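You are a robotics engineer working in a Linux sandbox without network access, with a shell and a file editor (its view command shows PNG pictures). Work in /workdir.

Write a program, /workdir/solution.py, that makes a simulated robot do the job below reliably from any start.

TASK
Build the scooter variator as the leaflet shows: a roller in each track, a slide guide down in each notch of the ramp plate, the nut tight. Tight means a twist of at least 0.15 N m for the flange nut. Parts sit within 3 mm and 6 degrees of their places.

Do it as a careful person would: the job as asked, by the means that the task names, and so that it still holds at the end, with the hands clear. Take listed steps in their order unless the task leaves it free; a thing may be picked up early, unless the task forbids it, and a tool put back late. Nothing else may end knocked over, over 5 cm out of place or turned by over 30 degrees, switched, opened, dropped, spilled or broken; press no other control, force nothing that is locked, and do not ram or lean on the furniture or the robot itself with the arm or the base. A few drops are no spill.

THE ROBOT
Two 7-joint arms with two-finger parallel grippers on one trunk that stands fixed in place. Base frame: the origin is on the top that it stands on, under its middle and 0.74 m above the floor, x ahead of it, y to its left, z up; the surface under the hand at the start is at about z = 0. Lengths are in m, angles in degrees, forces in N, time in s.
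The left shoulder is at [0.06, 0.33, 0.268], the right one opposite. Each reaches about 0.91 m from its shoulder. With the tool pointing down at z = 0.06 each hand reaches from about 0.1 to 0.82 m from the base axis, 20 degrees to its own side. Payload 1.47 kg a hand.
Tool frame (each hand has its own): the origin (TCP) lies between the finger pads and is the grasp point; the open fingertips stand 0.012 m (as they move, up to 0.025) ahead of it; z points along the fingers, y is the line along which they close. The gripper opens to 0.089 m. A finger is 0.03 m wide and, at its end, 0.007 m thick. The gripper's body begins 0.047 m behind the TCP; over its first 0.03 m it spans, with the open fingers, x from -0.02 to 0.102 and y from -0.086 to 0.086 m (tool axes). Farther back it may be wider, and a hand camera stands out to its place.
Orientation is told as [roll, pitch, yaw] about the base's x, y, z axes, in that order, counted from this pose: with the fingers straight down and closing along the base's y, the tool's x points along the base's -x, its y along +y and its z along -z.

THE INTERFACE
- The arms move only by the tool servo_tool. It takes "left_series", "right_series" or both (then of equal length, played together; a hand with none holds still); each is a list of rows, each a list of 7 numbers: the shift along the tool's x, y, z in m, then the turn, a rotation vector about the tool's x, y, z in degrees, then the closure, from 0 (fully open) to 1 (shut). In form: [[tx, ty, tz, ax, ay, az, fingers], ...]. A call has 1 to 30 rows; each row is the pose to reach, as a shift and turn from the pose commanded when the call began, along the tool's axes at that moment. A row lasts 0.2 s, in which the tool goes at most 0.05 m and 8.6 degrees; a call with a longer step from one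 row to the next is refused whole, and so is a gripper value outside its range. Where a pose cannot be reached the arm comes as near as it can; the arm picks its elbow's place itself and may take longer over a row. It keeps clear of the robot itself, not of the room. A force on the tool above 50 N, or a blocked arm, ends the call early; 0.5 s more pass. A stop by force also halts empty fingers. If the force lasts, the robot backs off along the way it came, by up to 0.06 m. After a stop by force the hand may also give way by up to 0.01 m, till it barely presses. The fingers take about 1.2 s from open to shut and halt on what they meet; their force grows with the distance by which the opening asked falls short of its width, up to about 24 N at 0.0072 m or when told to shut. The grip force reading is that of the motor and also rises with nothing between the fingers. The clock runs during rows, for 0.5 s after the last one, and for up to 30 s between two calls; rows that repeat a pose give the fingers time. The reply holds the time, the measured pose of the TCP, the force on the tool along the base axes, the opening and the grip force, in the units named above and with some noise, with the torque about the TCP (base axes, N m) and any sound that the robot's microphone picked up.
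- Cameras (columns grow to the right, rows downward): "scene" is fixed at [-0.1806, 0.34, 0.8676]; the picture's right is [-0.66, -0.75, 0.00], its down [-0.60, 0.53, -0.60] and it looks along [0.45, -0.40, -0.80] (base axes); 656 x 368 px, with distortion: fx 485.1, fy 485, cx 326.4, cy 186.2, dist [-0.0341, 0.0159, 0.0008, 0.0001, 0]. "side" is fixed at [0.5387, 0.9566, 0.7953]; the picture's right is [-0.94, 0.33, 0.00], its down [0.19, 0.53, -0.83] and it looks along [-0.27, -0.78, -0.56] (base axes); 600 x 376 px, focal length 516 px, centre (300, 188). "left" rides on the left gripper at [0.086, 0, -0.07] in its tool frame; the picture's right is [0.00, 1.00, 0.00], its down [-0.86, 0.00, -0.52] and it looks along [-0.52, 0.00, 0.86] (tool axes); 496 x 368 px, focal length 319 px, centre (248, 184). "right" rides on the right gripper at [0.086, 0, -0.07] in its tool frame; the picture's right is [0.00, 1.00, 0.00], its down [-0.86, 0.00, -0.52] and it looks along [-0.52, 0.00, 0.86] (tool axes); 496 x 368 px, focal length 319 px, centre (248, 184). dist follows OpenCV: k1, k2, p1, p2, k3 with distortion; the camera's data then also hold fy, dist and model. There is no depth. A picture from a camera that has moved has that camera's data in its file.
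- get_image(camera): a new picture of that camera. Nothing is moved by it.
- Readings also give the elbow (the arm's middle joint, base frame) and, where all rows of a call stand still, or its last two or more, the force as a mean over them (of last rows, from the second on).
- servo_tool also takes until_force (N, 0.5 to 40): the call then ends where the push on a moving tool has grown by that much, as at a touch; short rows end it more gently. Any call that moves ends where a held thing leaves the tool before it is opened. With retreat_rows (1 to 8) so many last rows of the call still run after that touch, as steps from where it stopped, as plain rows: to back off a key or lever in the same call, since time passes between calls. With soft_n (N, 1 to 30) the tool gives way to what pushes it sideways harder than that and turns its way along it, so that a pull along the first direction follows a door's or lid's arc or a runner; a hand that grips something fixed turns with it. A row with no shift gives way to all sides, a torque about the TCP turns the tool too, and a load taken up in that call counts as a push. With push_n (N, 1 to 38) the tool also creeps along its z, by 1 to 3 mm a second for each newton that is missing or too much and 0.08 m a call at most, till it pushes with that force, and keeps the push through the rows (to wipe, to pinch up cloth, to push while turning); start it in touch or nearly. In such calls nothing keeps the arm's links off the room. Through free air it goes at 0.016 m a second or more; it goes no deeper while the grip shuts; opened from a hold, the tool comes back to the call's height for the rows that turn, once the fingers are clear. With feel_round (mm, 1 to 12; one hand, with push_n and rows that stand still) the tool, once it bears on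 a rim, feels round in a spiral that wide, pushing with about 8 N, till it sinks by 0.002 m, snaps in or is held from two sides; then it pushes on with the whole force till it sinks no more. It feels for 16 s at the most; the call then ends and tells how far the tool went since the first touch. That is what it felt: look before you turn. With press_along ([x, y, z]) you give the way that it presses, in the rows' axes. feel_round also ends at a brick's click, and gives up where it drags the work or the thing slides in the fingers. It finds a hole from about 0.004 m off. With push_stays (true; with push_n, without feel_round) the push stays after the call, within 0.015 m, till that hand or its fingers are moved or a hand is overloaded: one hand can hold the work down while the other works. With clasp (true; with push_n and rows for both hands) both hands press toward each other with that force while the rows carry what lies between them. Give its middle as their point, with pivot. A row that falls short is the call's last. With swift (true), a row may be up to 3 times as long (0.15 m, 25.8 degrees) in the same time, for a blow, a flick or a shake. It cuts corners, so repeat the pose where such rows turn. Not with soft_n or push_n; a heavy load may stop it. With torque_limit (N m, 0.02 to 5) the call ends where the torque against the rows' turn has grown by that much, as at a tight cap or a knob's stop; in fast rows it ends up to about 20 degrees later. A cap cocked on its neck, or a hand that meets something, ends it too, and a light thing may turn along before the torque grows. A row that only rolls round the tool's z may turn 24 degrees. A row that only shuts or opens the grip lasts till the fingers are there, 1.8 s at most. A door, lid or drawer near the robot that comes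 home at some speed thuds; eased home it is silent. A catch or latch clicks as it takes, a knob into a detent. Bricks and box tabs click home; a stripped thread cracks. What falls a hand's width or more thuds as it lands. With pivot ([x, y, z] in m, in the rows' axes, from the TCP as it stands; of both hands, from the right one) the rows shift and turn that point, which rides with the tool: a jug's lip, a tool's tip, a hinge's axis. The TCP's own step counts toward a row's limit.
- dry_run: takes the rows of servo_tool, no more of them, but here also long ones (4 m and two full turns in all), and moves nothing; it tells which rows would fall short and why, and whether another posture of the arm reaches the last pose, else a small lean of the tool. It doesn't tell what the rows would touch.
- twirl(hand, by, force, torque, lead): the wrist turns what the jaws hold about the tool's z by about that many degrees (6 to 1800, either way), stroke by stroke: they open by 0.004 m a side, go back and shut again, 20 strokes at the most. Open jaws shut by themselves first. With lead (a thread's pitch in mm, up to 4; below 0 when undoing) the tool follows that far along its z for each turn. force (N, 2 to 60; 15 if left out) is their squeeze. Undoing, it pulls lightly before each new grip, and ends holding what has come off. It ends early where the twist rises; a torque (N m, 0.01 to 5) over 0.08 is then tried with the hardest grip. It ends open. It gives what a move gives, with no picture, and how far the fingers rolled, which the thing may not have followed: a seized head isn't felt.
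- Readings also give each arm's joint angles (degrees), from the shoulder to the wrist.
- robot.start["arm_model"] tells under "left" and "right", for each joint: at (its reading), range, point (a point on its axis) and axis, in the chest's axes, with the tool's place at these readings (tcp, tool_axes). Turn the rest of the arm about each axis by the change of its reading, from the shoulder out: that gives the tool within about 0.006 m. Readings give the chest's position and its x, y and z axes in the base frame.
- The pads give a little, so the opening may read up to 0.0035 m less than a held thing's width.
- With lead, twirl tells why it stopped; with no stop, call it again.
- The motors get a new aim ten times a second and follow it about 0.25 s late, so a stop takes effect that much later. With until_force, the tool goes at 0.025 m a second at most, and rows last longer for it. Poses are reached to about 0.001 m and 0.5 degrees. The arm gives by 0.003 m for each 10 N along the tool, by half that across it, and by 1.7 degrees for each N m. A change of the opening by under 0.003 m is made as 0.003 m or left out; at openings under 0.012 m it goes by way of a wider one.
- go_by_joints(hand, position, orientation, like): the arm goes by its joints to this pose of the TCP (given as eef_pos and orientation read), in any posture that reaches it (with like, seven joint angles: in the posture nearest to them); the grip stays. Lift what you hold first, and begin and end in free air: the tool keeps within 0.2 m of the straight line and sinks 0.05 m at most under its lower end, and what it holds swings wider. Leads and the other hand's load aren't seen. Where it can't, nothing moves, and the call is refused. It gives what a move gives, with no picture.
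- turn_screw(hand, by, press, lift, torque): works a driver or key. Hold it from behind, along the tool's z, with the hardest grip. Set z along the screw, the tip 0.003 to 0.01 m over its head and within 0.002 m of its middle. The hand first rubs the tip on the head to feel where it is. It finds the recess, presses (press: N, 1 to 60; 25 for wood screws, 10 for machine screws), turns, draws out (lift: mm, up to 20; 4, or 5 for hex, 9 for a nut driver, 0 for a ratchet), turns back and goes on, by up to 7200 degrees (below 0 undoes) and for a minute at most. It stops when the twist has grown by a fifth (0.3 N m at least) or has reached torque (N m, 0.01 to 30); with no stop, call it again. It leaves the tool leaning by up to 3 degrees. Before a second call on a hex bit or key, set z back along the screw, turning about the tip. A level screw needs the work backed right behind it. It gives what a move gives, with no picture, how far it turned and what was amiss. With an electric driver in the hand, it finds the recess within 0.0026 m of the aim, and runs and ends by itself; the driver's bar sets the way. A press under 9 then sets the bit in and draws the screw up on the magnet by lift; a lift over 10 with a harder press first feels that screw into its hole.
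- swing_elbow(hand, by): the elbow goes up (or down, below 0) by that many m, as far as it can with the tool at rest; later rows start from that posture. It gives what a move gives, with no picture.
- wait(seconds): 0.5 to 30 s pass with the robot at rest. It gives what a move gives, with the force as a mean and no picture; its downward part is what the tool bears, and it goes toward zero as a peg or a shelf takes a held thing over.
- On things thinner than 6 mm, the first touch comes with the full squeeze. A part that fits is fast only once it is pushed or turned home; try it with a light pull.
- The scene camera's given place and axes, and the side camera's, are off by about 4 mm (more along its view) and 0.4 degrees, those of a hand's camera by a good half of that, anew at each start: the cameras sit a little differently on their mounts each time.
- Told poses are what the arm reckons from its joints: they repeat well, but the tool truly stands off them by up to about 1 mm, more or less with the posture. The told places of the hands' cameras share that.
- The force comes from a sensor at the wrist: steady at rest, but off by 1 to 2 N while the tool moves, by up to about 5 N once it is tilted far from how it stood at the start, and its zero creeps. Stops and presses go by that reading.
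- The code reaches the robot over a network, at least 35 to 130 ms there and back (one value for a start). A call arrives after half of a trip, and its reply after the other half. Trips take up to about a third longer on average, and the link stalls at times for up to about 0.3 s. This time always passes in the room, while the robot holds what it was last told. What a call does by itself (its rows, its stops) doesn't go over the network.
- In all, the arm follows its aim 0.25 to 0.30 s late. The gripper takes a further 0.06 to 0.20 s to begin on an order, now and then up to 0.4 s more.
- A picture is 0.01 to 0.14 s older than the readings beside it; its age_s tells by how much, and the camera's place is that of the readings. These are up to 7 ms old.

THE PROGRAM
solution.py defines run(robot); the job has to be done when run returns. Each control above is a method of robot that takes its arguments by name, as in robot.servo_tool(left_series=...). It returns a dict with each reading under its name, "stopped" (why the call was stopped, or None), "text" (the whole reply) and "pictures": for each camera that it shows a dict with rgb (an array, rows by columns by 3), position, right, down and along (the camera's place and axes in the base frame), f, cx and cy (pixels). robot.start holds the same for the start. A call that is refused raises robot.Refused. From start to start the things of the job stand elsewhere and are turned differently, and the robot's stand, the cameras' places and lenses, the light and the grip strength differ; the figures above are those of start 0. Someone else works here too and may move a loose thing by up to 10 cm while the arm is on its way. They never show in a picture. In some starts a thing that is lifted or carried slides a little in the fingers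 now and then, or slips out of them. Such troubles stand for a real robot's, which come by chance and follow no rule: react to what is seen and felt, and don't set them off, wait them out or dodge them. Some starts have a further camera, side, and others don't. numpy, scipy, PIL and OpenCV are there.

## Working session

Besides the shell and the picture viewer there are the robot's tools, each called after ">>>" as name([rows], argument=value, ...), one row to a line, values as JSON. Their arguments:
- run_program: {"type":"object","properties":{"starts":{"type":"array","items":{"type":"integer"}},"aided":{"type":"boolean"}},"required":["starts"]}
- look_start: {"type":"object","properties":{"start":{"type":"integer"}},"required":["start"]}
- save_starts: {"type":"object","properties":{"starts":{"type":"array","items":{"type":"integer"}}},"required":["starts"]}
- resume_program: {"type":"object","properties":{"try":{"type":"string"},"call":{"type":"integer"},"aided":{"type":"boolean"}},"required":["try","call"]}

Start 0 reads:
t: 0.0
left_eef_pos: [0.356, 0.2959, 0.3693]
left_orientation: [0.0, -0.1, 0.0]
left_wrist_force: [0.0, 0.0, 0.0]
left_torque: [0.0, 0.0, 0.0]
left_gripper_width: 0.0888
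left_grip_force: 0.0
left_joint angles: [56.6, -43.1, -30.8, 123.2, -20.6, 95.2, -148.9]
left_elbow: [-0.01, 0.4839, 0.5129]
right_eef_pos: [0.3905, -0.0341, 0.3211]
right_orientation: [-0.1, -0.1, 0.0]
right_wrist_force: [0.0, 0.0, 0.0]
right_torque: [0.0, 0.0, 0.0]
right_gripper_width: 0.0888
right_grip_force: 0.2
right_joint angles: [37.3, -7.0, 4.3, 109.3, 0.4, 77.7, -138.5]
right_elbow: [0.0709, -0.3169, 0.565]
chest position: [-0.0, -0.0002, 0.2679]
chest axes: [[1.0, 0.0004, 0.0], [-0.0004, 1.0, 0.0], [0.0, 0.0, 1.0]]
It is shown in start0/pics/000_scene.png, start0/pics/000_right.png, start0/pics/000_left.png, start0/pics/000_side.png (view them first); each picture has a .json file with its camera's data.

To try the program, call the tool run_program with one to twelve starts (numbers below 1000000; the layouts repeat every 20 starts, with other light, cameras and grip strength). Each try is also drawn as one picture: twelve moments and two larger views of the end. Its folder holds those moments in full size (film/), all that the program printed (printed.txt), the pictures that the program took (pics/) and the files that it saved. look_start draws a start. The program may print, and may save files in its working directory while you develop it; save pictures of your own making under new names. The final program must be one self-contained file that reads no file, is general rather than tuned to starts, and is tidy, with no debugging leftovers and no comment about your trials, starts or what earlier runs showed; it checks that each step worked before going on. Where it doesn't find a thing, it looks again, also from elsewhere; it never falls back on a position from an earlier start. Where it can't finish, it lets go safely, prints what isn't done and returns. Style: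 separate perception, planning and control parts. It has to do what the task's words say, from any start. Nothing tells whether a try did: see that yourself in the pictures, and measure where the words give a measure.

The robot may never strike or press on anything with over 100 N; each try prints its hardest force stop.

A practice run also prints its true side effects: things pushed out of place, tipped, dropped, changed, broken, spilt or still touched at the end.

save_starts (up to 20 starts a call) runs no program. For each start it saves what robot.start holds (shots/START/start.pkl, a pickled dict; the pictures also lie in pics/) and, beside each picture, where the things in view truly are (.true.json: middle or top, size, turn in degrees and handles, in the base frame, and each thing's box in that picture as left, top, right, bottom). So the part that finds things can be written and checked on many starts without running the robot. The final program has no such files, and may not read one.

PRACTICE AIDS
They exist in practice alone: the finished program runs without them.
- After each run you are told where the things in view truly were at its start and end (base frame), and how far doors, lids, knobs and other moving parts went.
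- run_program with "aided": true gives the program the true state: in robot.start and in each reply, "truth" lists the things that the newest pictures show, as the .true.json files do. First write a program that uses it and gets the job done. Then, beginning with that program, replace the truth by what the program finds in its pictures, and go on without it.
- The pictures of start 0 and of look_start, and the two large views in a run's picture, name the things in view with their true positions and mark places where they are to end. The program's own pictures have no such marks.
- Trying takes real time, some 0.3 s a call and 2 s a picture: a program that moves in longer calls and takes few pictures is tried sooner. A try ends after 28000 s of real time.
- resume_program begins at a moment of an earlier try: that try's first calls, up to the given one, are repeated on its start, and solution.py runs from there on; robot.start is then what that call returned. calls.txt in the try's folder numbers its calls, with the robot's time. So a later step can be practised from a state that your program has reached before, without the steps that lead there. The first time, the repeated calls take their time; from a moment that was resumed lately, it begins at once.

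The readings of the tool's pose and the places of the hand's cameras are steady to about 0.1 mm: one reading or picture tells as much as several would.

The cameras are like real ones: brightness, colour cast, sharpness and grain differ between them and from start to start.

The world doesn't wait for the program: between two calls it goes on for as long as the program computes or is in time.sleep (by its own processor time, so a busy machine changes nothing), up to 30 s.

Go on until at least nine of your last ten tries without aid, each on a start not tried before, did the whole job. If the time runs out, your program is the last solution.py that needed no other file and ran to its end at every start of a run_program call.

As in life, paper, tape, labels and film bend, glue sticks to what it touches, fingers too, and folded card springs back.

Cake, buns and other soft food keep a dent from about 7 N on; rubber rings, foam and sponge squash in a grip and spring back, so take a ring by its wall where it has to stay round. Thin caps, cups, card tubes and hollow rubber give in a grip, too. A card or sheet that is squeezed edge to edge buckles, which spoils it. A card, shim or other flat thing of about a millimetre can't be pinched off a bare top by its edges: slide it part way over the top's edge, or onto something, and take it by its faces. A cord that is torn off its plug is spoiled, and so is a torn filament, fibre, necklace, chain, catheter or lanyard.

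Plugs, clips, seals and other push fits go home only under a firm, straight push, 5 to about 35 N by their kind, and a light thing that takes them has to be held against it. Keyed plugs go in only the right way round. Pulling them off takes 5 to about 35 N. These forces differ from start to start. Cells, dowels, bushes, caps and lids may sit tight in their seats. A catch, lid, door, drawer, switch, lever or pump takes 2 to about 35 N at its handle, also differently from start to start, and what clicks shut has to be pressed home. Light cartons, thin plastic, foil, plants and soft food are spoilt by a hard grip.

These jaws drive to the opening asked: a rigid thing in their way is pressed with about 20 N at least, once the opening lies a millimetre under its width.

```bash
cd /workdir; ls -laR . | head -50; cat start0/pics/*.json; nproc; free -g; python3 -c "import cv2, scipy, numpy; print(cv2.__version__, scipy.__version__, numpy.__version__)"
```

```text
.:
total 16
drwxr-xr-x  4 agent agent 4096 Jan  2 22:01 .
drwxr-xr-x 22 root  root  4096 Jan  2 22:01 ..
drwxr-xr-x  2 agent agent 4096 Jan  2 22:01 pics
drwxr-xr-x  3 agent agent 4096 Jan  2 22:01 start0

./pics:
total 8
drwxr-xr-x 2 agent agent 4096 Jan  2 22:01 .
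drwxr-xr-x 4 agent agent 4096 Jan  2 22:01 ..

./start0:
total 12
drwxr-xr-x 3 agent agent 4096 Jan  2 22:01 .
drwxr-xr-x 4 agent agent 4096 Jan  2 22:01 ..
drwxr-xr-x 2 agent agent 4096 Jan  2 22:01 pics

./start0/pics:
total 1188
drwxr-xr-x 2 agent agent   4096 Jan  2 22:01 .
drwxr-xr-x 3 agent agent   4096 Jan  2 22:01 ..
-rw-r--r-- 1 agent agent    194 Jan  1  1970 000_left.json
-rw-r--r-- 1 agent agent 234889 Jan  1  1970 000_left.png
-rw-r--r-- 1 agent agent    194 Jan  1  1970 000_right.json
-rw-r--r-- 1 agent agent 218998 Jan  1  1970 000_right.png
-rw-r--r-- 1 agent agent    274 Jan  1  1970 000_scene.json
-rw-r--r-- 1 agent agent 375366 Jan  1  1970 000_scene.png
-rw-r--r-- 1 agent agent    197 Jan  1  1970 000_side.json
-rw-r--r-- 1 agent agent 355221 Jan  1  1970 000_side.png
{"position": [0.2692, 0.2946, 0.4394], "right": [0.0009, 1.0, -0.0], "down": [0.8555, -0.0008, 0.5179], "along": [0.5179, -0.0005, -0.8555], "f": 319.1, "cx": 248.0, "cy": 184.0, "age_s": 0.016}{"position": [0.3035, -0.0335, 0.3904], "right": [0.0007, 1.0, -0.0019], "down": [0.8554, 0.0004, 0.518], "along": [0.518, -0.002, -0.8554], "f": 319.1, "cx": 248.0, "cy": 184.0, "age_s": 0.033}{"position": [-0.1806, 0.34, 0.8676], "right": [-0.659, -0.7522, 0.0], "down": [-0.6006, 0.5262, -0.602], "along": [0.4528, -0.3967, -0.7985], "f": 485.1, "cx": 326.4, "cy": 186.2, "fy": 485.0, "dist": [-0.0341, 0.0159, 0.0008, 0.0001, 0], "model": "radial", "age_s": 0.014}{"position": [0.5387, 0.9566, 0.7953], "right": [-0.9442, 0.3293, 0.0], "down": [0.1851, 0.5307, -0.8271], "along": [-0.2723, -0.781, -0.5621], "f": 516.5, "cx": 300.0, "cy": 188.0, "age_s": 0.028}2
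               total        used        free      shared  buff/cache   available
Mem:               3           0           3           0           0           3
Swap:              0           0           0
4.12.0 1.16.1 2.3.5
```

View /workdir/start0/pics/000_scene.png

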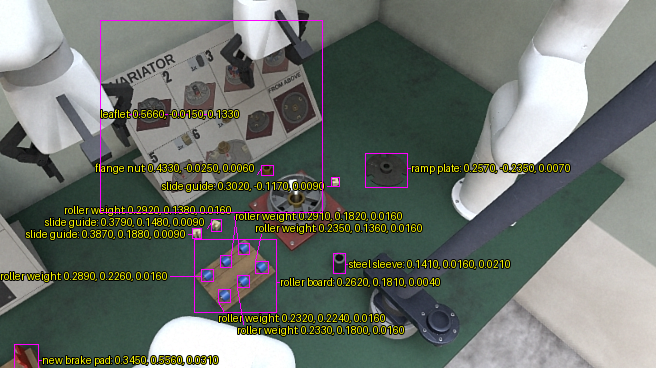

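View /workdir/start0/pics/000_right.png

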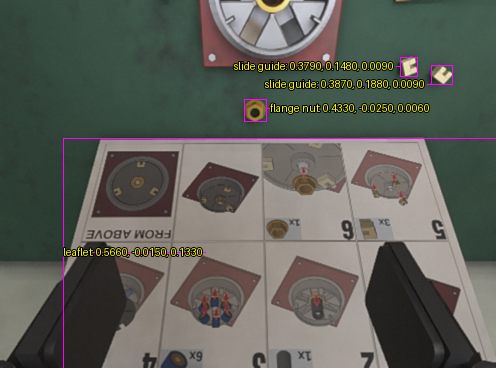

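View /workdir/start0/pics/000_left.png

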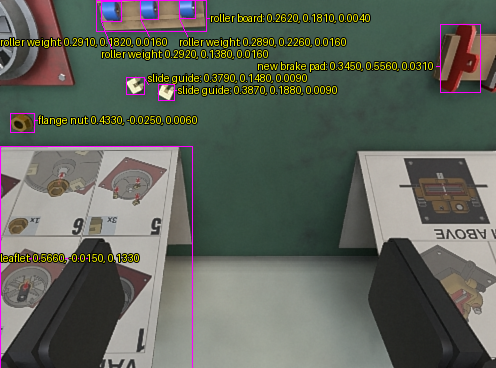

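View /workdir/start0/pics/000_side.png

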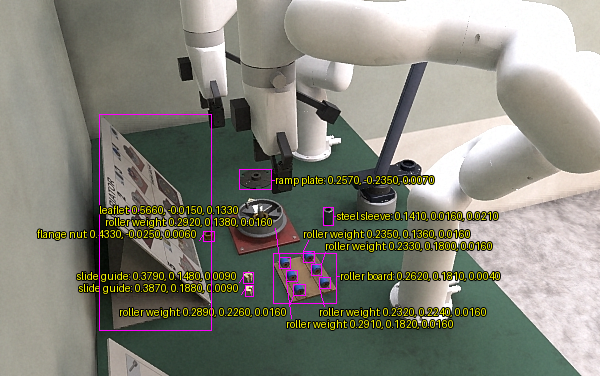

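>>> save_starts(starts=[0,1,2,3,4,5,6,7,8,9,10,11,12,13,14,15,16,17,18,19])

```text
shots/0: start.pkl, pics/000_scene.true.json, pics/000_right.true.json, pics/000_left.true.json, pics/000_side.true.json
shots/1: start.pkl, pics/000_scene.true.json, pics/000_right.true.json, pics/000_left.true.json, pics/000_side.true.json
shots/2: start.pkl, pics/000_scene.true.json, pics/000_right.true.json, pics/000_left.true.json, pics/000_side.true.json
shots/3: start.pkl, pics/000_scene.true.json, pics/000_right.true.json, pics/000_left.true.json, pics/000_side.true.json
shots/4: start.pkl, pics/000_scene.true.json, pics/000_right.true.json, pics/000_left.true.json, pics/000_side.true.json
shots/5: start.pkl, pics/000_scene.true.json, pics/000_right.true.json, pics/000_left.true.json, pics/000_side.true.json
shots/6: start.pkl, pics/000_scene.true.json, pics/000_right.true.json, pics/000_left.true.json, pics/000_side.true.json
shots/7: start.pkl, pics/000_scene.true.json, pics/000_right.true.json, pics/000_left.true.json, pics/000_side.true.json
shots/8: start.pkl, pics/000_scene.true.json, pics/000_right.true.json, pics/000_left.true.json, pics/000_side.true.json
shots/9: start.pkl, pics/000_scene.true.json, pics/000_right.true.json, pics/000_left.true.json, pics/000_side.true.json
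shots/10: start.pkl, pics/000_scene.true.json, pics/000_right.true.json, pics/000_left.true.json, pics/000_side.true.json
shots/11: start.pkl, pics/000_scene.true.json, pics/000_right.true.json, pics/000_left.true.json, pics/000_side.true.json
shots/12: start.pkl, pics/000_scene.true.json, pics/000_right.true.json, pics/000_left.true.json, pics/000_side.true.json
shots/13: start.pkl, pics/000_scene.true.json, pics/000_right.true.json, pics/000_left.true.json, pics/000_side.true.json
shots/14: start.pkl, pics/000_scene.true.json, pics/000_right.true.json, pics/000_left.true.json, pics/000_side.true.json
shots/15: start.pkl, pics/000_scene.true.json, pics/000_right.true.json, pics/000_left.true.json, pics/000_side.true.json
shots/16: start.pkl, pics/000_scene.true.json, pics/000_right.true.json, pics/000_left.true.json, pics/000_side.true.json
shots/17: start.pkl, pics/000_scene.true.json, pics/000_right.true.json, pics/000_left.true.json, pics/000_side.true.json
shots/18: start.pkl, pics/000_scene.true.json, pics/000_right.true.json, pics/000_left.true.json, pics/000_side.true.json
shots/19: start.pkl, pics/000_scene.true.json, pics/000_right.true.json, pics/000_left.true.json, pics/000_side.true.json
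```

```bash
cd /workdir; ls shots/0 shots/0/pics; cat shots/0/pics/000_scene.true.json; echo; python3 -c "
import pickle
d=pickle.load(open('shots/0/start.pkl','rb'))
for k,v in d.items():
    if k=='pictures':
        for c,p in v.items(): print(c,{a:(b.shape if a=='rgb' else b) for a,b in p.items()})
    else: print(k,':',v)
"
```

```text
shots/0:
pics
start.pkl

shots/0/pics:
000_left.json
000_left.png
000_left.true.json
000_right.json
000_right.png
000_right.true.json
000_scene.json
000_scene.png
000_scene.true.json
000_side.json
000_side.png
000_side.true.json
{"time_s": 0.0, "things": [{"name": "steel sleeve", "centre": [0.141, 0.016, 0.021], "size": [0.024, 0.024, 0.042], "yaw": -122.0, "tilt": 0, "foot_top_z": [0.0, 0.042], "box": [333, 253, 345, 273]}, {"name": "roller weight", "centre": [0.232, 0.224, 0.016], "size": [0.02, 0.02, 0.015], "yaw": 2.0, "tilt": 90, "foot_top_z": [0.005, 0.027], "box": [218, 289, 230, 302]}, {"name": "roller weight", "centre": [0.233, 0.18, 0.016], "size": [0.02, 0.02, 0.015], "yaw": 2.0, "tilt": 90, "foot_top_z": [0.005, 0.027], "box": [237, 275, 249, 287]}, {"name": "roller weight", "centre": [0.235, 0.136, 0.016], "size": [0.02, 0.02, 0.015], "yaw": 2.0, "tilt": 90, "foot_top_z": [0.005, 0.027], "box": [255, 261, 268, 273]}, {"name": "roller weight", "centre": [0.289, 0.226, 0.016], "size": [0.02, 0.02, 0.015], "yaw": -178.0, "tilt": 90, "foot_top_z": [0.005, 0.027], "box": [201, 269, 213, 281]}, {"name": "roller weight", "centre": [0.291, 0.182, 0.016], "size": [0.02, 0.02, 0.015], "yaw": -178.0, "tilt": 90, "foot_top_z": [0.005, 0.027], "box": [220, 255, 231, 267]}, {"name": "roller weight", "centre": [0.292, 0.138, 0.016], "size": [0.02, 0.02, 0.015], "yaw": -178.0, "tilt": 90, "foot_top_z": [0.005, 0.027], "box": [238, 243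, 249, 254]}, {"name": "ramp plate", "centre": [0.257, -0.235, 0.007], "size": [0.097, 0.097, 0.014], "yaw": 82.0, "tilt": 0, "foot_top_z": [0.0, 0.014], "box": [365, 153, 407, 187]}, {"name": "slide guide", "centre": [0.302, -0.117, 0.009], "size": [0.013, 0.016, 0.017], "yaw": 58.0, "tilt": 0, "foot_top_z": [0.0, 0.017], "box": [331, 177, 339, 186]}, {"name": "slide guide", "centre": [0.379, 0.148, 0.009], "size": [0.013, 0.016, 0.017], "yaw": 114.0, "tilt": 0, "foot_top_z": [0.0, 0.017], "box": [211, 219, 221, 231]}, {"name": "slide guide", "centre": [0.387, 0.188, 0.009], "size": [0.013, 0.016, 0.017], "yaw": 148.0, "tilt": 0, "foot_top_z": [0.0, 0.017], "box": [192, 228, 201, 238]}, {"name": "flange nut", "centre": [0.433, -0.025, 0.006], "size": [0.027, 0.027, 0.012], "yaw": -31.0, "tilt": 0, "foot_top_z": [0.0, 0.012], "box": [261, 165, 273, 175]}, {"name": "leaflet", "centre": [0.566, -0.015, 0.133], "size": [0.42, 0.193, 0.265], "yaw": -90.0, "tilt": 0, "foot_top_z": [0.0, 0.265], "box": [100, 20, 322, 212]}, {"name": "roller board", "centre": [0.262, 0.181, 0.004], "size": [0.124, 0.1, 0.009], "yaw": -88.0, "tilt": 0, "foot_top_z": [0.0, 0.009], "box": [194, 239, 276, 312]}, {"name": "new brake pad", "centre": [0.345, 0.556, 0.031], "size": [0.008, 0.076, 0.051], "yaw": -90.0, "tilt": 3, "foot_top_z": [0.006, 0.057], "box": [14, 344, 38, 376]}]}
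stopped : None
text : t: 0.0
left_eef_pos: [0.356, 0.2959, 0.3693]
left_orientation: [0.0, -0.1, 0.0]
left_wrist_force: [0.0, 0.0, 0.0]
left_torque: [0.0, 0.0, 0.0]
left_gripper_width: 0.0888
left_grip_force: 0.0
left_joint angles: [56.6, -43.1, -30.8, 123.2, -20.6, 95.2, -148.9]
left_elbow: [-0.01, 0.4839, 0.5129]
right_eef_pos: [0.3905, -0.0341, 0.3211]
right_orientation: [-0.1, -0.1, 0.0]
right_wrist_force: [0.0, 0.0, 0.0]
right_torque: [0.0, 0.0, 0.0]
right_gripper_width: 0.0888
right_grip_force: 0.2
right_joint angles: [37.3, -7.0, 4.3, 109.3, 0.4, 77.7, -138.5]
right_elbow: [0.0709, -0.3169, 0.565]
chest position: [-0.0, -0.0002, 0.2679]
chest axes: [[1.0, 0.0004, 0.0], [-0.0004, 1.0, 0.0], [0.0, 0.0, 1.0]]
t : 0.0
left_eef_pos : [0.356, 0.2959, 0.3693]
left_orientation : [0.0, -0.1, 0.0]
left_wrist_force : [0.0, 0.0, 0.0]
left_torque : [0.0, 0.0, 0.0]
left_gripper_width : 0.0888
left_grip_force : 0.0
left_joint angles : [56.6, -43.1, -30.8, 123.2, -20.6, 95.2, -148.9]
left_elbow : [-0.01, 0.4839, 0.5129]
right_eef_pos : [0.3905, -0.0341, 0.3211]
right_orientation : [-0.1, -0.1, 0.0]
right_wrist_force : [0.0, 0.0, 0.0]
right_torque : [0.0, 0.0, 0.0]
right_gripper_width : 0.0888
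right_grip_force : 0.2
right_joint angles : [37.3, -7.0, 4.3, 109.3, 0.4, 77.7, -138.5]
right_elbow : [0.0709, -0.3169, 0.565]
chest position : [-0.0, -0.0002, 0.2679]
chest axes : [[1.0, 0.0004, 0.0], [-0.0004, 1.0, 0.0], [0.0, 0.0, 1.0]]
scene {'position': array([-0.1806,  0.34  ,  0.8676]), 'right': array([-0.659 , -0.7522,  0.    ]), 'down': array([-0.6006,  0.5262, -0.602 ]), 'along': array([ 0.4528, -0.3967, -0.7985]), 'f': 485.1, 'cx': 326.4, 'cy': 186.2, 'fy': 485.0, 'dist': array([-0.0341,  0.0159,  0.0008,  0.0001,  0.    ]), 'model': 'radial', 'age_s': 0.014, 'rgb': (368, 656, 3)}
right {'position': array([ 0.3035, -0.0335,  0.3904]), 'right': array([ 7.0e-04,  1.0e+00, -1.9e-03]), 'down': array([8.554e-01, 4.000e-04, 5.180e-01]), 'along': array([ 0.518 , -0.002 , -0.8554]), 'f': 319.1, 'cx': 248.0, 'cy': 184.0, 'age_s': 0.033, 'rgb': (368, 496, 3)}
left {'position': array([0.2692, 0.2946, 0.4394]), 'right': array([ 9.e-04,  1.e+00, -0.e+00]), 'down': array([ 8.555e-01, -8.000e-04,  5.179e-01]), 'along': array([ 5.179e-01, -5.000e-04, -8.555e-01]), 'f': 319.1, 'cx': 248.0, 'cy': 184.0, 'age_s': 0.016, 'rgb': (368, 496, 3)}
side {'position': array([0.5387, 0.9566, 0.7953]), 'right': array([-0.9442,  0.3293,  0.    ]), 'down': array([ 0.1851,  0.5307, -0.8271]), 'along': array([-0.2723, -0.781 , -0.5621]), 'f': 516.5, 'cx': 300.0, 'cy': 188.0, 'age_s': 0.028, 'rgb': (376, 600, 3)}
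arm_model : {'left': {'at': [56.57, -43.11, -30.79, 123.23, -20.6, 95.16, -148.91], 'range': [[-175.0, 175.0], [-116.0, 118.0], [-175.0, 175.0], [-3.0, 181.0], [-175.0, 175.0], [-95.0, 178.0], [-175.0, 175.0]], 'point': [[0.06, 0.33, 0.0], [0.06, 0.33, 0.0], [-0.0503, 0.4971, 0.2139], [-0.0097, 0.4844, 0.2448], [0.2907, 0.335, 0.3482], [0.2907, 0.335, 0.3482], [0.3559, 0.2957, 0.2513]], 'axis': [[0.0, 0.0, -1.0], [0.8346, 0.5509, 0.0], [0.3765, -0.5704, -0.73], [0.511, 0.7851, -0.3499], [-0.8527, 0.5145, -0.091], [0.5166, 0.8563, 0.0006], [-0.0013, 0.0001, 1.0]], 'slides': [False, False, False, False, False, False, False], 'tcp': [0.3561, 0.2957, 0.1015], 'tool_axes': [[-1.0, 0.0003, -0.0013], [0.0003, 1.0, -0.0001], [0.0013, -0.0001, -1.0]]}, 'right': {'at': [37.25, -7.02, 4.34, 109.28, 0.42, 77.74, -138.54], 'range': [[-175.0, 175.0], [-116.0, 118.0], [-175.0, 175.0], [-3.0, 181.0], [-175.0, 175.0], [-95.0, 178.0], [-175.0, 175.0]], 'point': [[0.06, -0.33, 0.0], [0.06, -0.33, 0.0], [0.0315, -0.3517, 0.2908], [0.0705, -0.317, 0.2972], [0.3332, -0.0841, 0.3001], [0.3332, -0.0841, 0.3001], [0.3903, -0.0339, 0.203]], 'axis': [[0.0, 0.0, 1.0], [-0.6053, 0.796, 0.0], [-0.0972, -0.0739, 0.9925], [-0.6634, 0.7482, -0.0092], [0.7324, 0.6467, -0.2128], [-0.6622, 0.7493, -0.0021], [0.0011, -0.0019, -1.0]], 'slides': [False, False, False, False, False, False, False], 'tcp': [0.3904, -0.0342, 0.0532], 'tool_axes': [[-1.0, -0.0002, -0.0011], [-0.0002, 1.0, -0.0019], [0.0011, -0.0019, -1.0]]}}
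```

```bash
cd /workdir; mkdir -p tmp; cat > tmp/mont.py <<'E'
import pickle,numpy as np,cv2,json
for cam in ['scene','right','left']:
  for part in range(2):
    ims=[]
    for s in range(part*10,part*10+10):
        d=pickle.load(open(f'shots/{s}/start.pkl','rb'))
        im=d['pictures'][cam]['rgb'].copy()
        print(s,cam,im.shape,d['pictures'][cam]['f'],d['pictures'][cam]['position'],list(d['pictures'].keys())) 
        im=cv2.resize(im,(656,368) if cam=='scene' else (496,368))
        cv2.putText(im,str(s),(5,20),0,0.7,(255,255,0),2)
        ims.append(im)
    while len(ims)<12: ims.append(ims[0]*0)
    m=np.vstack([np.hstack(ims[i:i+3]) for i in range(0,12,3)])
    cv2.imwrite(f'tmp/m_{cam}{part}.png',m[...,::-1])
E
python3 tmp/mont.py
python3 - <<'E'
import json,pickle
for s in range(20):
    things={}
    for c in ['scene','right','left','side']:
        try: t=json.load(open(f'/workdir/shots/{s}/pics/000_{c}.true.json'))
        except: continue
        for x in t['things']: things[(x['name'],tuple(x['centre']))]=x
    d=pickle.load(open(f'/workdir/shots/{s}/start.pkl','rb'))
    print('==',s,d['left_eef_pos'],d['right_eef_pos'],d['left_orientation'],d['right_orientation'],d['chest position'],d['arm_model']['left']['point'][0])
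    for k,x in sorted(things.items()): 
        if x['name']=='roller weight' and s>3: continue
        print('   ',x['name'],x['centre'],x['size'],x['yaw'],x['tilt'])
E
```

```text
0 scene (368, 656, 3) 485.1 [-0.1806  0.34    0.8676] ['scene', 'right', 'left', 'side']
1 scene (368, 656, 3) 425.7 [ 0.533  -0.5671  0.7764] ['scene', 'right', 'left', 'side']
2 scene (368, 656, 3) 450.5 [0.485  0.5962 0.6244] ['scene', 'right', 'left', 'side']
3 scene (368, 656, 3) 462.8 [0.1553 0.6805 0.6719] ['scene', 'right', 'left', 'side']
4 scene (368, 656, 3) 428.6 [0.4559 0.6315 0.5931] ['scene', 'right', 'left', 'side']
5 scene (368, 656, 3) 485.1 [0.5312 0.8537 0.9964] ['scene', 'right', 'left', 'side']
6 scene (368, 656, 3) 472.3 [-0.0658  0.5124  0.8646] ['scene', 'right', 'left', 'side']
7 scene (368, 656, 3) 485.1 [-0.1841 -0.3534  0.8731] ['scene', 'right', 'left', 'side']
8 scene (368, 656, 3) 483.8 [0.4445 0.5703 0.6042] ['scene', 'right', 'left', 'side']
9 scene (368, 656, 3) 485.1 [-0.1477  0.3435  0.772 ] ['scene', 'right', 'left', 'side']
10 scene (368, 656, 3) 485.1 [0.0885 0.6502 0.6073] ['scene', 'right', 'left', 'side']
11 scene (368, 656, 3) 485.1 [-0.1759  0.4526  0.7414] ['scene', 'right', 'left', 'side']
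12 scene (368, 656, 3) 485.1 [-0.0858  0.3942  0.9072] ['scene', 'right', 'left', 'side']
13 scene (368, 656, 3) 485.1 [0.1545 0.7574 0.7971] ['scene', 'right', 'left', 'side']
14 scene (368, 656, 3) 485.1 [0.2428 0.7812 0.6342] ['scene', 'right', 'left', 'side']
15 scene (368, 656, 3) 485.1 [-0.0199  0.4204  0.842 ] ['scene', 'right', 'left', 'side']
16 scene (368, 656, 3) 485.1 [0.0129 0.7494 0.7606] ['scene', 'right', 'left', 'side']
17 scene (368, 656, 3) 470.5 [-0.0957  0.4959  0.6634] ['scene', 'right', 'left', 'side']
18 scene (368, 656, 3) 485.1 [0.0093 0.9351 0.6221] ['scene', 'right', 'left', 'side']
19 scene (368, 656, 3) 485.1 [-0.0225  0.3901  0.9004] ['scene', 'right', 'left', 'side']
0 right (368, 496, 3) 319.1 [ 0.3035 -0.0335  0.3904] ['scene', 'right', 'left', 'side']
1 right (368, 496, 3) 319.1 [ 0.2515 -0.197   0.4366] ['scene', 'right', 'left', 'side']
2 right (368, 496, 3) 319.1 [ 0.2911 -0.267   0.3848] ['scene', 'right', 'left', 'side']
3 right (368, 496, 3) 319.1 [ 0.284  -0.1237  0.4044] ['scene', 'right', 'left', 'side']
4 right (368, 496, 3) 319.1 [ 0.2706 -0.1591  0.4147] ['scene', 'right', 'left', 'side']
5 right (368, 496, 3) 319.1 [ 0.2773 -0.1443  0.4204] ['scene', 'right', 'left', 'side']
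6 right (368, 496, 3) 319.1 [ 0.3751 -0.0278  0.3474] ['scene', 'right', 'left', 'side']
7 right (368, 496, 3) 319.1 [ 0.2884 -0.1116  0.421 ] ['scene', 'right', 'left', 'side']
8 right (368, 496, 3) 319.1 [ 0.324  -0.2657  0.4102] ['scene', 'right', 'left', 'side']
9 right (368, 496, 3) 319.1 [ 0.3401 -0.1781  0.3762] ['scene', 'right', 'left', 'side']
10 right (368, 496, 3) 319.1 [ 0.3348 -0.1906  0.3697] ['scene', 'right', 'left', 'side']
11 right (368, 496, 3) 319.1 [ 0.2925 -0.0972  0.4196] ['scene', 'right', 'left', 'side']
12 right (368, 496, 3) 319.1 [ 0.2907 -0.1049  0.4169] ['scene', 'right', 'left', 'side']
13 right (368, 496, 3) 319.1 [0.3033 0.0369 0.4268] ['scene', 'right', 'left', 'side']
14 right (368, 496, 3) 319.1 [0.3027 0.0448 0.4336] ['scene', 'right', 'left', 'side']
15 right (368, 496, 3) 319.1 [ 0.2959 -0.082   0.41  ] ['scene', 'right', 'left', 'side']
16 right (368, 496, 3) 319.1 [ 0.3754 -0.0234  0.401 ] ['scene', 'right', 'left', 'side']
17 right (368, 496, 3) 319.1 [ 0.2917 -0.1004  0.4422] ['scene', 'right', 'left', 'side']
18 right (368, 496, 3) 319.1 [0.303  0.0372 0.3692] ['scene', 'right', 'left', 'side']
19 right (368, 496, 3) 319.1 [ 0.3517 -0.1475  0.3629] ['scene', 'right', 'left', 'side']
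0 left (368, 496, 3) 319.1 [0.2692 0.2946 0.4394] ['scene', 'right', 'left', 'side']
1 left (368, 496, 3) 319.1 [0.2878 0.1133 0.4394] ['scene', 'right', 'left', 'side']
2 left (368, 496, 3) 319.1 [0.376  0.0213 0.3538] ['scene', 'right', 'left', 'side']
3 left (368, 496, 3) 319.1 [0.2731 0.1545 0.4447] ['scene', 'right', 'left', 'side']
4 left (368, 496, 3) 319.1 [0.2781 0.1422 0.4194] ['scene', 'right', 'left', 'side']
5 left (368, 496, 3) 319.1 [0.3119 0.2339 0.3578] ['scene', 'right', 'left', 'side']
6 left (368, 496, 3) 319.1 [0.313  0.3526 0.3611] ['scene', 'right', 'left', 'side']
7 left (368, 496, 3) 319.1 [0.2774 0.2844 0.3988] ['scene', 'right', 'left', 'side']
8 left (368, 496, 3) 319.1 [0.2828 0.1282 0.4249] ['scene', 'right', 'left', 'side']
9 left (368, 496, 3) 319.1 [0.2689 0.1629 0.4097] ['scene', 'right', 'left', 'side']
10 left (368, 496, 3) 319.1 [0.2793 0.1365 0.4341] ['scene', 'right', 'left', 'side']
11 left (368, 496, 3) 319.1 [0.2425 0.2103 0.4486] ['scene', 'right', 'left', 'side']
12 left (368, 496, 3) 319.1 [0.3158 0.2265 0.3746] ['scene', 'right', 'left', 'side']
13 left (368, 496, 3) 319.1 [0.2599 0.4488 0.4337] ['scene', 'right', 'left', 'side']
14 left (368, 496, 3) 319.1 [0.3092 0.351  0.3905] ['scene', 'right', 'left', 'side']
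15 left (368, 496, 3) 319.1 [0.2667 0.2974 0.4368] ['scene', 'right', 'left', 'side']
16 left (368, 496, 3) 319.1 [0.4042 0.4267 0.3893] ['scene', 'right', 'left', 'side']
17 left (368, 496, 3) 319.1 [0.3061 0.2429 0.3894] ['scene', 'right', 'left', 'side']
18 left (368, 496, 3) 319.1 [0.2916 0.5236 0.4215] ['scene', 'right', 'left', 'side']
19 left (368, 496, 3) 319.1 [0.2551 0.1901 0.43  ] ['scene', 'right', 'left', 'side']
== 0 [0.356, 0.2959, 0.3693] [0.3905, -0.0341, 0.3211] [0.0, -0.1, 0.0] [-0.1, -0.1, 0.0] [-0.0, -0.0002, 0.2679] [0.06, 0.33, 0.0]
    flange nut [0.433, -0.025, 0.006] [0.027, 0.027, 0.012] -31.0 0
    leaflet [0.566, -0.015, 0.133] [0.42, 0.193, 0.265] -90.0 0
    new brake pad [0.345, 0.556, 0.031] [0.008, 0.076, 0.051] -90.0 3
    ramp plate [0.257, -0.235, 0.007] [0.097, 0.097, 0.014] 82.0 0
    roller board [0.262, 0.181, 0.004] [0.124, 0.1, 0.009] -88.0 0
    roller weight [0.232, 0.224, 0.016] [0.02, 0.02, 0.015] 2.0 90
    roller weight [0.233, 0.18, 0.016] [0.02, 0.02, 0.015] 2.0 90
    roller weight [0.235, 0.136, 0.016] [0.02, 0.02, 0.015] 2.0 90
    roller weight [0.289, 0.226, 0.016] [0.02, 0.02, 0.015] -178.0 90
    roller weight [0.291, 0.182, 0.016] [0.02, 0.02, 0.015] -178.0 90
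    roller weight [0.292, 0.138, 0.016] [0.02, 0.02, 0.015] -178.0 90
    slide guide [0.302, -0.117, 0.009] [0.013, 0.016, 0.017] 58.0 0
    slide guide [0.379, 0.148, 0.009] [0.013, 0.016, 0.017] 114.0 0
    slide guide [0.387, 0.188, 0.009] [0.013, 0.016, 0.017] 148.0 0
    steel sleeve [0.141, 0.016, 0.021] [0.024, 0.024, 0.042] -122.0 0
== 1 [0.3742, 0.1149, 0.3693] [0.3381, -0.1971, 0.3672] [0.0, 0.0, 0.1] [0.0, 0.0, 0.1] [0.0001, 0.0001, 0.2679] [0.06, 0.33, 0.0]
    flange nut [0.458, -0.04, 0.006] [0.027, 0.027, 0.012] -50.0 0
    leaflet [0.596, -0.14, 0.133] [0.42, 0.193, 0.265] -90.0 0
    ramp plate [0.156, -0.213, 0.007] [0.097, 0.097, 0.014] 98.0 0
    roller board [0.377, 0.169, 0.004] [0.124, 0.1, 0.009] -114.0 0
    roller weight [0.333, 0.141, 0.016] [0.02, 0.02, 0.015] -24.0 90
    roller weight [0.351, 0.181, 0.016] [0.02, 0.02, 0.015] -24.0 90
    roller weight [0.369, 0.221, 0.016] [0.02, 0.02, 0.015] -24.0 90
    roller weight [0.386, 0.118, 0.016] [0.02, 0.02, 0.015] 156.0 90
    roller weight [0.404, 0.158, 0.016] [0.02, 0.02, 0.015] 156.0 90
    roller weight [0.421, 0.198, 0.016] [0.02, 0.02, 0.015] 156.0 90
    slide guide [0.165, -0.006, 0.009] [0.013, 0.016, 0.017] 159.0 0
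    slide guide [0.21, 0.08, 0.009] [0.013, 0.016, 0.017] 149.0 0
    slide guide [0.244, -0.064, 0.009] [0.013, 0.016, 0.017] 30.0 0
    steel sleeve [0.447, -0.207, 0.021] [0.024, 0.024, 0.042] 37.0 0
== 2 [0.4625, 0.0229, 0.2839] [0.3779, -0.2678, 0.3158] [-0.1, 0.0, 0.1] [-0.1, -0.1, 0.0] [-0.0001, 0.0001, 0.2681] [0.06, 0.33, 0.0]
    flange nut [0.416, -0.158, 0.006] [0.027, 0.027, 0.012] -32.0 0
    leaflet [0.571, -0.115, 0.133] [0.42, 0.193, 0.265] -90.0 0
    ramp plate [0.386, -0.311, 0.007] [0.097, 0.097, 0.014] 150.0 0
    roller board [0.328, 0.111, 0.004] [0.124, 0.1, 0.009] -77.0 0
    roller weight [0.29, 0.147, 0.016] [0.02, 0.02, 0.015] 13.0 90
    roller weight [0.3, 0.104, 0.016] [0.02, 0.02, 0.015] 13.0 90
    roller weight [0.31, 0.061, 0.016] [0.02, 0.02, 0.015] 13.0 90
    roller weight [0.345, 0.16, 0.016] [0.02, 0.02, 0.015] -167.0 90
    roller weight [0.356, 0.118, 0.016] [0.02, 0.02, 0.015] -167.0 90
    roller weight [0.366, 0.075, 0.016] [0.02, 0.02, 0.015] -167.0 90
    slide guide [0.15, -0.147, 0.009] [0.013, 0.016, 0.017] 17.0 0
    slide guide [0.212, -0.002, 0.009] [0.013, 0.016, 0.017] 85.0 0
    slide guide [0.421, -0.099, 0.009] [0.013, 0.016, 0.017] 69.0 0
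    steel sleeve [0.263, -0.267, 0.021] [0.024, 0.024, 0.042] 122.0 0
== 3 [0.3599, 0.1563, 0.3748] [0.371, -0.124, 0.3351] [-0.1, 0.0, 0.2] [0.0, 0.0, 0.1] [-0.0001, -0.0, 0.2678] [0.06, 0.33, 0.0]
    flange nut [0.218, -0.006, 0.006] [0.027, 0.027, 0.012] 101.0 0
    leaflet [0.608, -0.107, 0.133] [0.42, 0.193, 0.265] -96.0 0
    ramp plate [0.346, -0.206, 0.007] [0.097, 0.097, 0.014] 19.0 0
    roller board [0.243, 0.178, 0.004] [0.124, 0.1, 0.009] -124.0 0
    roller weight [0.195, 0.157, 0.016] [0.02, 0.02, 0.015] -34.0 90
    roller weight [0.219, 0.194, 0.016] [0.02, 0.02, 0.015] -34.0 90
    roller weight [0.242, 0.125, 0.016] [0.02, 0.02, 0.015] 146.0 90
    roller weight [0.244, 0.23, 0.016] [0.02, 0.02, 0.015] -34.0 90
    roller weight [0.267, 0.162, 0.016] [0.02, 0.02, 0.015] 146.0 90
    roller weight [0.292, 0.198, 0.016] [0.02, 0.02, 0.015] 146.0 90
    slide guide [0.167, -0.018, 0.009] [0.013, 0.016, 0.017] -5.0 0
    slide guide [0.267, 0.031, 0.009] [0.013, 0.016, 0.017] 114.0 0
    slide guide [0.457, -0.004, 0.009] [0.013, 0.016, 0.017] -46.0 0
    steel sleeve [0.152, -0.155, 0.021] [0.024, 0.024, 0.042] 11.0 0
== 4 [0.3648, 0.1435, 0.3491] [0.3576, -0.1597, 0.3457] [0.0, 0.0, 0.0] [0.0, -0.1, 0.0] [0.0, -0.0, 0.2681] [0.06, 0.33, 0.0]
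    flange nut [0.365, -0.1, 0.006] [0.027, 0.027, 0.012] 16.0 0
    leaflet [0.526, -0.098, 0.133] [0.42, 0.193, 0.265] -90.0 0
    ramp plate [0.193, -0.283, 0.007] [0.097, 0.097, 0.014] -77.0 0
    roller board [0.307, 0.124, 0.004] [0.124, 0.1, 0.009] -94.0 0
    slide guide [0.176, 0.239, 0.009] [0.013, 0.016, 0.017] 0.0 0
    slide guide [0.22, 0.005, 0.009] [0.013, 0.016, 0.017] 177.0 0
    slide guide [0.32, -0.007, 0.009] [0.013, 0.016, 0.017] -131.0 0
    steel sleeve [0.394, -0.19, 0.021] [0.024, 0.024, 0.042] -148.0 0
== 5 [0.3985, 0.2353, 0.288] [0.3642, -0.1449, 0.3509] [0.0, 0.1, 0.0] [0.0, 0.0, 0.0] [-0.0, -0.0001, 0.2681] [0.06, 0.33, 0.0]
    flange nut [0.157, -0.054, 0.006] [0.027, 0.027, 0.012] 164.0 0
    leaflet [0.624, -0.01, 0.133] [0.42, 0.193, 0.265] -90.0 0
    ramp plate [0.255, -0.226, 0.007] [0.097, 0.097, 0.014] 113.0 0
    roller board [0.2, 0.132, 0.004] [0.124, 0.1, 0.009] -103.0 0
    slide guide [0.402, 0.107, 0.009] [0.013, 0.016, 0.017] 148.0 0
    slide guide [0.492, 0.25, 0.009] [0.013, 0.016, 0.017] 158.0 0
    slide guide [0.501, 0.062, 0.009] [0.013, 0.016, 0.017] 45.0 0
    steel sleeve [0.385, -0.2, 0.021] [0.024, 0.024, 0.042] 53.0 0
== 6 [0.3997, 0.3543, 0.2913] [0.4619, -0.0284, 0.278] [0.0, 0.0, 0.1] [0.0, 0.0, 0.0] [-0.0001, 0.0001, 0.2679] [0.06, 0.33, 0.0]
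    flange nut [0.27, -0.085, 0.006] [0.027, 0.027, 0.012] -78.0 0
    leaflet [0.601, 0.0, 0.133] [0.42, 0.193, 0.265] -88.0 0
    new brake pad [0.395, 0.606, 0.031] [0.008, 0.076, 0.051] -90.0 3
    pad stand [0.395, 0.63, 0.01] [0.08, 0.052, 0.02] -90.0 0
    ramp plate [0.319, -0.213, 0.007] [0.097, 0.097, 0.014] -164.0 0
    roller board [0.416, 0.234, 0.004] [0.124, 0.1, 0.009] -80.0 0
    slide guide [0.158, 0.068, 0.009] [0.013, 0.016, 0.017] -126.0 0
    slide guide [0.269, 0.325, 0.009] [0.013, 0.016, 0.017] 130.0 0
    slide guide [0.378, 0.124, 0.009] [0.013, 0.016, 0.017] -118.0 0
    steel sleeve [0.129, -0.1, 0.021] [0.024, 0.024, 0.042] 58.0 0
== 7 [0.3639, 0.2857, 0.3291] [0.3749, -0.1122, 0.3519] [0.0, 0.0, 0.0] [-0.1, 0.1, 0.1] [-0.0, -0.0002, 0.2681] [0.06, 0.33, 0.0]
    flange nut [0.135, -0.033, 0.006] [0.027, 0.027, 0.012] -34.0 0
    leaflet [0.619, -0.063, 0.133] [0.42, 0.193, 0.265] -93.0 0
    new brake pad [0.395, 0.556, 0.031] [0.008, 0.076, 0.051] -90.0 3
    pad stand [0.395, 0.58, 0.01] [0.08, 0.052, 0.02] -90.0 0
    ramp plate [0.388, -0.255, 0.007] [0.097, 0.097, 0.014] -58.0 0
    roller board [0.243, 0.193, 0.004] [0.124, 0.1, 0.009] -63.0 0
    slide guide [0.347, 0.383, 0.009] [0.013, 0.016, 0.017] 15.0 0
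    slide guide [0.473, -0.044, 0.009] [0.013, 0.016, 0.017] -165.0 0
    slide guide [0.483, 0.119, 0.009] [0.013, 0.016, 0.017] 158.0 0
    steel sleeve [0.32, -0.102, 0.021] [0.024, 0.024, 0.042] 63.0 0
== 8 [0.3693, 0.1295, 0.355] [0.4108, -0.2663, 0.3411] [0.0, 0.0, 0.0] [0.0, 0.1, 0.0] [-0.0, -0.0001, 0.268] [0.06, 0.33, 0.0]
    flange nut [0.24, -0.066, 0.006] [0.027, 0.027, 0.012] -52.0 0
    leaflet [0.627, -0.098, 0.133] [0.42, 0.193, 0.265] -89.0 0
    ramp plate [0.238, -0.262, 0.007] [0.097, 0.097, 0.014] -121.0 0
    roller board [0.333, 0.068, 0.004] [0.124, 0.1, 0.009] -79.0 0
    slide guide [0.186, 0.109, 0.009] [0.013, 0.016, 0.017] 145.0 0
    slide guide [0.445, 0.082, 0.009] [0.013, 0.016, 0.017] -130.0 0
    slide guide [0.477, -0.078, 0.009] [0.013, 0.016, 0.017] 96.0 0
    steel sleeve [0.202, 0.006, 0.021] [0.024, 0.024, 0.042] -79.0 0
== 9 [0.3555, 0.1643, 0.3396] [0.4271, -0.1787, 0.3071] [0.0, 0.0, 0.1] [0.0, 0.0, 0.0] [0.0001, -0.0, 0.2679] [0.06, 0.33, 0.0]
    flange nut [0.486, -0.15, 0.006] [0.027, 0.027, 0.012] -16.0 0
    leaflet [0.627, -0.132, 0.133] [0.42, 0.193, 0.265] -90.0 0
    new brake pad [0.395, 0.456, 0.031] [0.008, 0.076, 0.051] -90.0 3
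    ramp plate [0.247, -0.275, 0.007] [0.097, 0.097, 0.014] -158.0 0
    roller board [0.371, 0.055, 0.004] [0.124, 0.1, 0.009] -99.0 0
    slide guide [0.214, -0.02, 0.009] [0.013, 0.016, 0.017] -119.0 0
    slide guide [0.456, 0.084, 0.009] [0.013, 0.016, 0.017] -45.0 0
    slide guide [0.483, -0.021, 0.009] [0.013, 0.016, 0.017] -76.0 0
    steel sleeve [0.233, 0.063, 0.021] [0.024, 0.024, 0.042] -5.0 0
== 10 [0.3662, 0.1375, 0.364] [0.4218, -0.1911, 0.3006] [-0.1, -0.1, 0.0] [-0.1, 0.0, 0.0] [0.0001, -0.0, 0.2681] [0.06, 0.33, 0.0]
    flange nut [0.286, -0.257, 0.006] [0.027, 0.027, 0.012] 16.0 0
    leaflet [0.628, -0.081, 0.133] [0.42, 0.193, 0.265] -90.0 0
    ramp plate [0.39, -0.336, 0.007] [0.097, 0.097, 0.014] -74.0 0
    roller board [0.335, 0.127, 0.004] [0.124, 0.1, 0.009] -60.0 0
    slide guide [0.369, 0.002, 0.009] [0.013, 0.016, 0.017] -104.0 0
    slide guide [0.496, -0.046, 0.009] [0.013, 0.016, 0.017] 175.0 0
    slide guide [0.497, -0.149, 0.009] [0.013, 0.016, 0.017] -68.0 0
    steel sleeve [0.155, -0.057, 0.021] [0.024, 0.024, 0.042] 48.0 0
== 11 [0.329, 0.2118, 0.3786] [0.3795, -0.098, 0.3503] [0.0, -0.1, 0.0] [0.0, 0.0, 0.0] [-0.0001, 0.0, 0.268] [0.06, 0.33, 0.0]
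    flange nut [0.222, -0.085, 0.006] [0.027, 0.027, 0.012] 138.0 0
    leaflet [0.624, -0.01, 0.133] [0.42, 0.193, 0.265] -90.0 0
    ramp plate [0.344, -0.287, 0.007] [0.097, 0.097, 0.014] 97.0 0
    roller board [0.353, 0.167, 0.004] [0.124, 0.1, 0.009] -72.0 0
    slide guide [0.188, 0.081, 0.009] [0.013, 0.016, 0.017] 88.0 0
    slide guide [0.26, 0.253, 0.009] [0.013, 0.016, 0.017] 105.0 0
    slide guide [0.485, 0.182, 0.009] [0.013, 0.016, 0.017] -129.0 0
    steel sleeve [0.467, -0.15, 0.021] [0.024, 0.024, 0.042] -88.0 0
== 12 [0.4026, 0.228, 0.3046] [0.3776, -0.1053, 0.3477] [-0.1, 0.0, 0.1] [0.0, 0.0, 0.0] [-0.0001, -0.0, 0.268] [0.06, 0.33, 0.0]
    flange nut [0.312, -0.273, 0.006] [0.027, 0.027, 0.012] 72.0 0
    leaflet [0.551, 0.045, 0.133] [0.42, 0.193, 0.265] -76.0 0
    new brake pad [0.395, 0.556, 0.031] [0.008, 0.076, 0.051] -90.0 3
    ramp plate [0.208, -0.209, 0.007] [0.097, 0.097, 0.014] 10.0 0
    roller board [0.319, 0.205, 0.004] [0.124, 0.1, 0.009] -80.0 0
    slide guide [0.237, -0.07, 0.009] [0.013, 0.016, 0.017] 174.0 0
    slide guide [0.361, 0.101, 0.009] [0.013, 0.016, 0.017] 78.0 0
    slide guide [0.469, 0.347, 0.009] [0.013, 0.016, 0.017] -110.0 0
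    steel sleeve [0.408, -0.286, 0.021] [0.024, 0.024, 0.042] -77.0 0
== 13 [0.3464, 0.4502, 0.3634] [0.39, 0.0365, 0.3575] [-0.1, 0.0, 0.0] [0.0, 0.0, 0.0] [-0.0, 0.0001, 0.2681] [0.06, 0.33, 0.0]
    flange nut [0.345, -0.176, 0.006] [0.027, 0.027, 0.012] 30.0 0
    leaflet [0.569, 0.055, 0.133] [0.42, 0.193, 0.265] -87.0 0
    new brake pad [0.345, 0.656, 0.031] [0.008, 0.076, 0.051] -90.0 3
    pad stand [0.345, 0.68, 0.01] [0.08, 0.052, 0.02] -90.0 0
    ramp plate [0.167, -0.001, 0.007] [0.097, 0.097, 0.014] 32.0 0
    roller board [0.269, 0.288, 0.004] [0.124, 0.1, 0.009] -96.0 0
    slide guide [0.198, 0.128, 0.009] [0.013, 0.016, 0.017] 21.0 0
    slide guide [0.341, 0.381, 0.009] [0.013, 0.016, 0.017] 25.0 0
    slide guide [0.561, 0.368, 0.009] [0.013, 0.016, 0.017] 132.0 0
    steel sleeve [0.381, 0.208, 0.021] [0.024, 0.024, 0.042] -67.0 0
== 14 [0.3959, 0.3524, 0.3204] [0.3895, 0.0441, 0.3643] [0.0, 0.0, 0.1] [0.0, 0.0, 0.0] [0.0001, -0.0, 0.268] [0.06, 0.33, 0.0]
    flange nut [0.201, 0.05, 0.006] [0.027, 0.027, 0.012] -73.0 0
    leaflet [0.616, -0.029, 0.133] [0.42, 0.193, 0.265] -94.0 0
    new brake pad [0.395, 0.556, 0.031] [0.008, 0.076, 0.051] -90.0 3
    pad stand [0.395, 0.58, 0.01] [0.08, 0.052, 0.02] -90.0 0
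    ramp plate [0.387, -0.217, 0.007] [0.097, 0.097, 0.014] 60.0 0
    roller board [0.267, 0.193, 0.004] [0.124, 0.1, 0.009] -92.0 0
    slide guide [0.398, 0.323, 0.009] [0.013, 0.016, 0.017] -47.0 0
    slide guide [0.472, -0.124, 0.009] [0.013, 0.016, 0.017] 30.0 0
    slide guide [0.481, -0.051, 0.009] [0.013, 0.016, 0.017] 175.0 0
    steel sleeve [0.416, 0.149, 0.021] [0.024, 0.024, 0.042] 161.0 0
== 15 [0.3535, 0.2985, 0.3669] [0.3825, -0.0827, 0.3407] [0.0, 0.0, -0.1] [0.1, 0.0, 0.0] [-0.0, -0.0, 0.268] [0.06, 0.33, 0.0]
    flange nut [0.409, -0.187, 0.006] [0.027, 0.027, 0.012] -64.0 0
    leaflet [0.593, -0.041, 0.133] [0.42, 0.193, 0.265] -86.0 0
    new brake pad [0.395, 0.556, 0.031] [0.008, 0.076, 0.051] -90.0 3
    ramp plate [0.253, -0.265, 0.007] [0.097, 0.097, 0.014] -156.0 0
    roller board [0.334, 0.173, 0.004] [0.124, 0.1, 0.009] -96.0 0
    slide guide [0.124, 0.005, 0.009] [0.013, 0.016, 0.017] 67.0 0
    slide guide [0.417, 0.25, 0.009] [0.013, 0.016, 0.017] 81.0 0
    slide guide [0.423, 0.097, 0.009] [0.013, 0.016, 0.017] 123.0 0
    steel sleeve [0.235, 0.012, 0.021] [0.024, 0.024, 0.042] 3.0 0
== 16 [0.491, 0.4281, 0.3191] [0.4623, -0.0241, 0.3316] [0.0, 0.0, 0.0] [0.0, 0.0, 0.0] [0.0001, -0.0, 0.2681] [0.06, 0.33, 0.0]
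    flange nut [0.259, -0.137, 0.006] [0.027, 0.027, 0.012] 79.0 0
    leaflet [0.611, 0.082, 0.133] [0.42, 0.193, 0.265] -87.0 0
    leaflet [0.624, 0.67, 0.133] [0.42, 0.193, 0.265] -90.0 0
    new brake pad [0.395, 0.556, 0.031] [0.008, 0.076, 0.051] -90.0 3
    new brake pad [0.395, 0.604, 0.031] [0.008, 0.076, 0.051] 90.0 3
    pad stand [0.395, 0.58, 0.01] [0.08, 0.052, 0.02] -90.0 0
    ramp plate [0.371, -0.301, 0.007] [0.097, 0.097, 0.014] -130.0 0
    slide guide [0.355, -0.193, 0.009] [0.013, 0.016, 0.017] -101.0 0
    slide guide [0.475, 0.202, 0.009] [0.013, 0.016, 0.017] 101.0 0
    steel sleeve [0.194, 0.146, 0.021] [0.024, 0.024, 0.042] 73.0 0
== 17 [0.393, 0.2446, 0.3194] [0.3783, -0.1009, 0.3727] [0.0, -0.1, 0.0] [0.0, 0.0, 0.0] [-0.0, -0.0001, 0.268] [0.06, 0.33, 0.0]
    flange nut [0.191, 0.09, 0.006] [0.027, 0.027, 0.012] 47.0 0
    leaflet [0.618, -0.002, 0.133] [0.42, 0.193, 0.265] -87.0 0
    ramp plate [0.295, -0.234, 0.007] [0.097, 0.097, 0.014] -110.0 0
    roller board [0.399, 0.195, 0.004] [0.124, 0.1, 0.009] -100.0 0
    slide guide [0.247, 0.091, 0.009] [0.013, 0.016, 0.017] 138.0 0
    slide guide [0.448, -0.1, 0.009] [0.013, 0.016, 0.017] -3.0 0
    slide guide [0.482, 0.067, 0.009] [0.013, 0.016, 0.017] 108.0 0
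    steel sleeve [0.291, 0.176, 0.021] [0.024, 0.024, 0.042] -173.0 0
== 18 [0.3781, 0.5247, 0.3514] [0.3897, 0.037, 0.2998] [0.0, 0.0, 0.0] [0.1, 0.0, 0.1] [-0.0, 0.0, 0.2681] [0.06, 0.33, 0.0]
    flange nut [0.285, -0.072, 0.006] [0.027, 0.027, 0.012] 88.0 0
    leaflet [0.609, 0.086, 0.133] [0.42, 0.193, 0.265] -92.0 0
    new brake pad [0.395, 0.656, 0.031] [0.008, 0.076, 0.051] -90.0 3
    new brake pad [0.395, 0.704, 0.031] [0.008, 0.076, 0.051] 90.0 3
    pad stand [0.395, 0.68, 0.01] [0.08, 0.052, 0.02] -90.0 0
    ramp plate [0.38, -0.127, 0.007] [0.097, 0.097, 0.014] -106.0 0
    slide guide [0.425, 0.342, 0.009] [0.013, 0.016, 0.017] 119.0 0
    slide guide [0.488, 0.353, 0.009] [0.013, 0.016, 0.017] -174.0 0
    slide guide [0.509, 0.401, 0.009] [0.013, 0.016, 0.017] 10.0 0
    steel sleeve [0.361, 0.22, 0.021] [0.024, 0.024, 0.042] -35.0 0
== 19 [0.3417, 0.1915, 0.36] [0.4383, -0.148, 0.2933] [0.0, 0.0, 0.1] [0.0, 0.0, 0.0] [0.0001, -0.0001, 0.268] [0.06, 0.33, 0.0]
    flange nut [0.299, 0.022, 0.006] [0.027, 0.027, 0.012] 90.0 0
    leaflet [0.523, -0.146, 0.133] [0.42, 0.193, 0.265] -99.0 0
    new brake pad [0.345, 0.456, 0.031] [0.008, 0.076, 0.051] -90.0 3
    ramp plate [0.243, -0.41, 0.007] [0.097, 0.097, 0.014] 133.0 0
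    roller board [0.182, 0.088, 0.004] [0.124, 0.1, 0.009] -108.0 0
    slide guide [0.33, 0.073, 0.009] [0.013, 0.016, 0.017] -29.0 0
    slide guide [0.346, -0.285, 0.009] [0.013, 0.016, 0.017] 34.0 0
    slide guide [0.442, 0.152, 0.009] [0.013, 0.016, 0.017] 2.0 0
    steel sleeve [0.107, -0.089, 0.021] [0.024, 0.024, 0.042] -12.0 0
```

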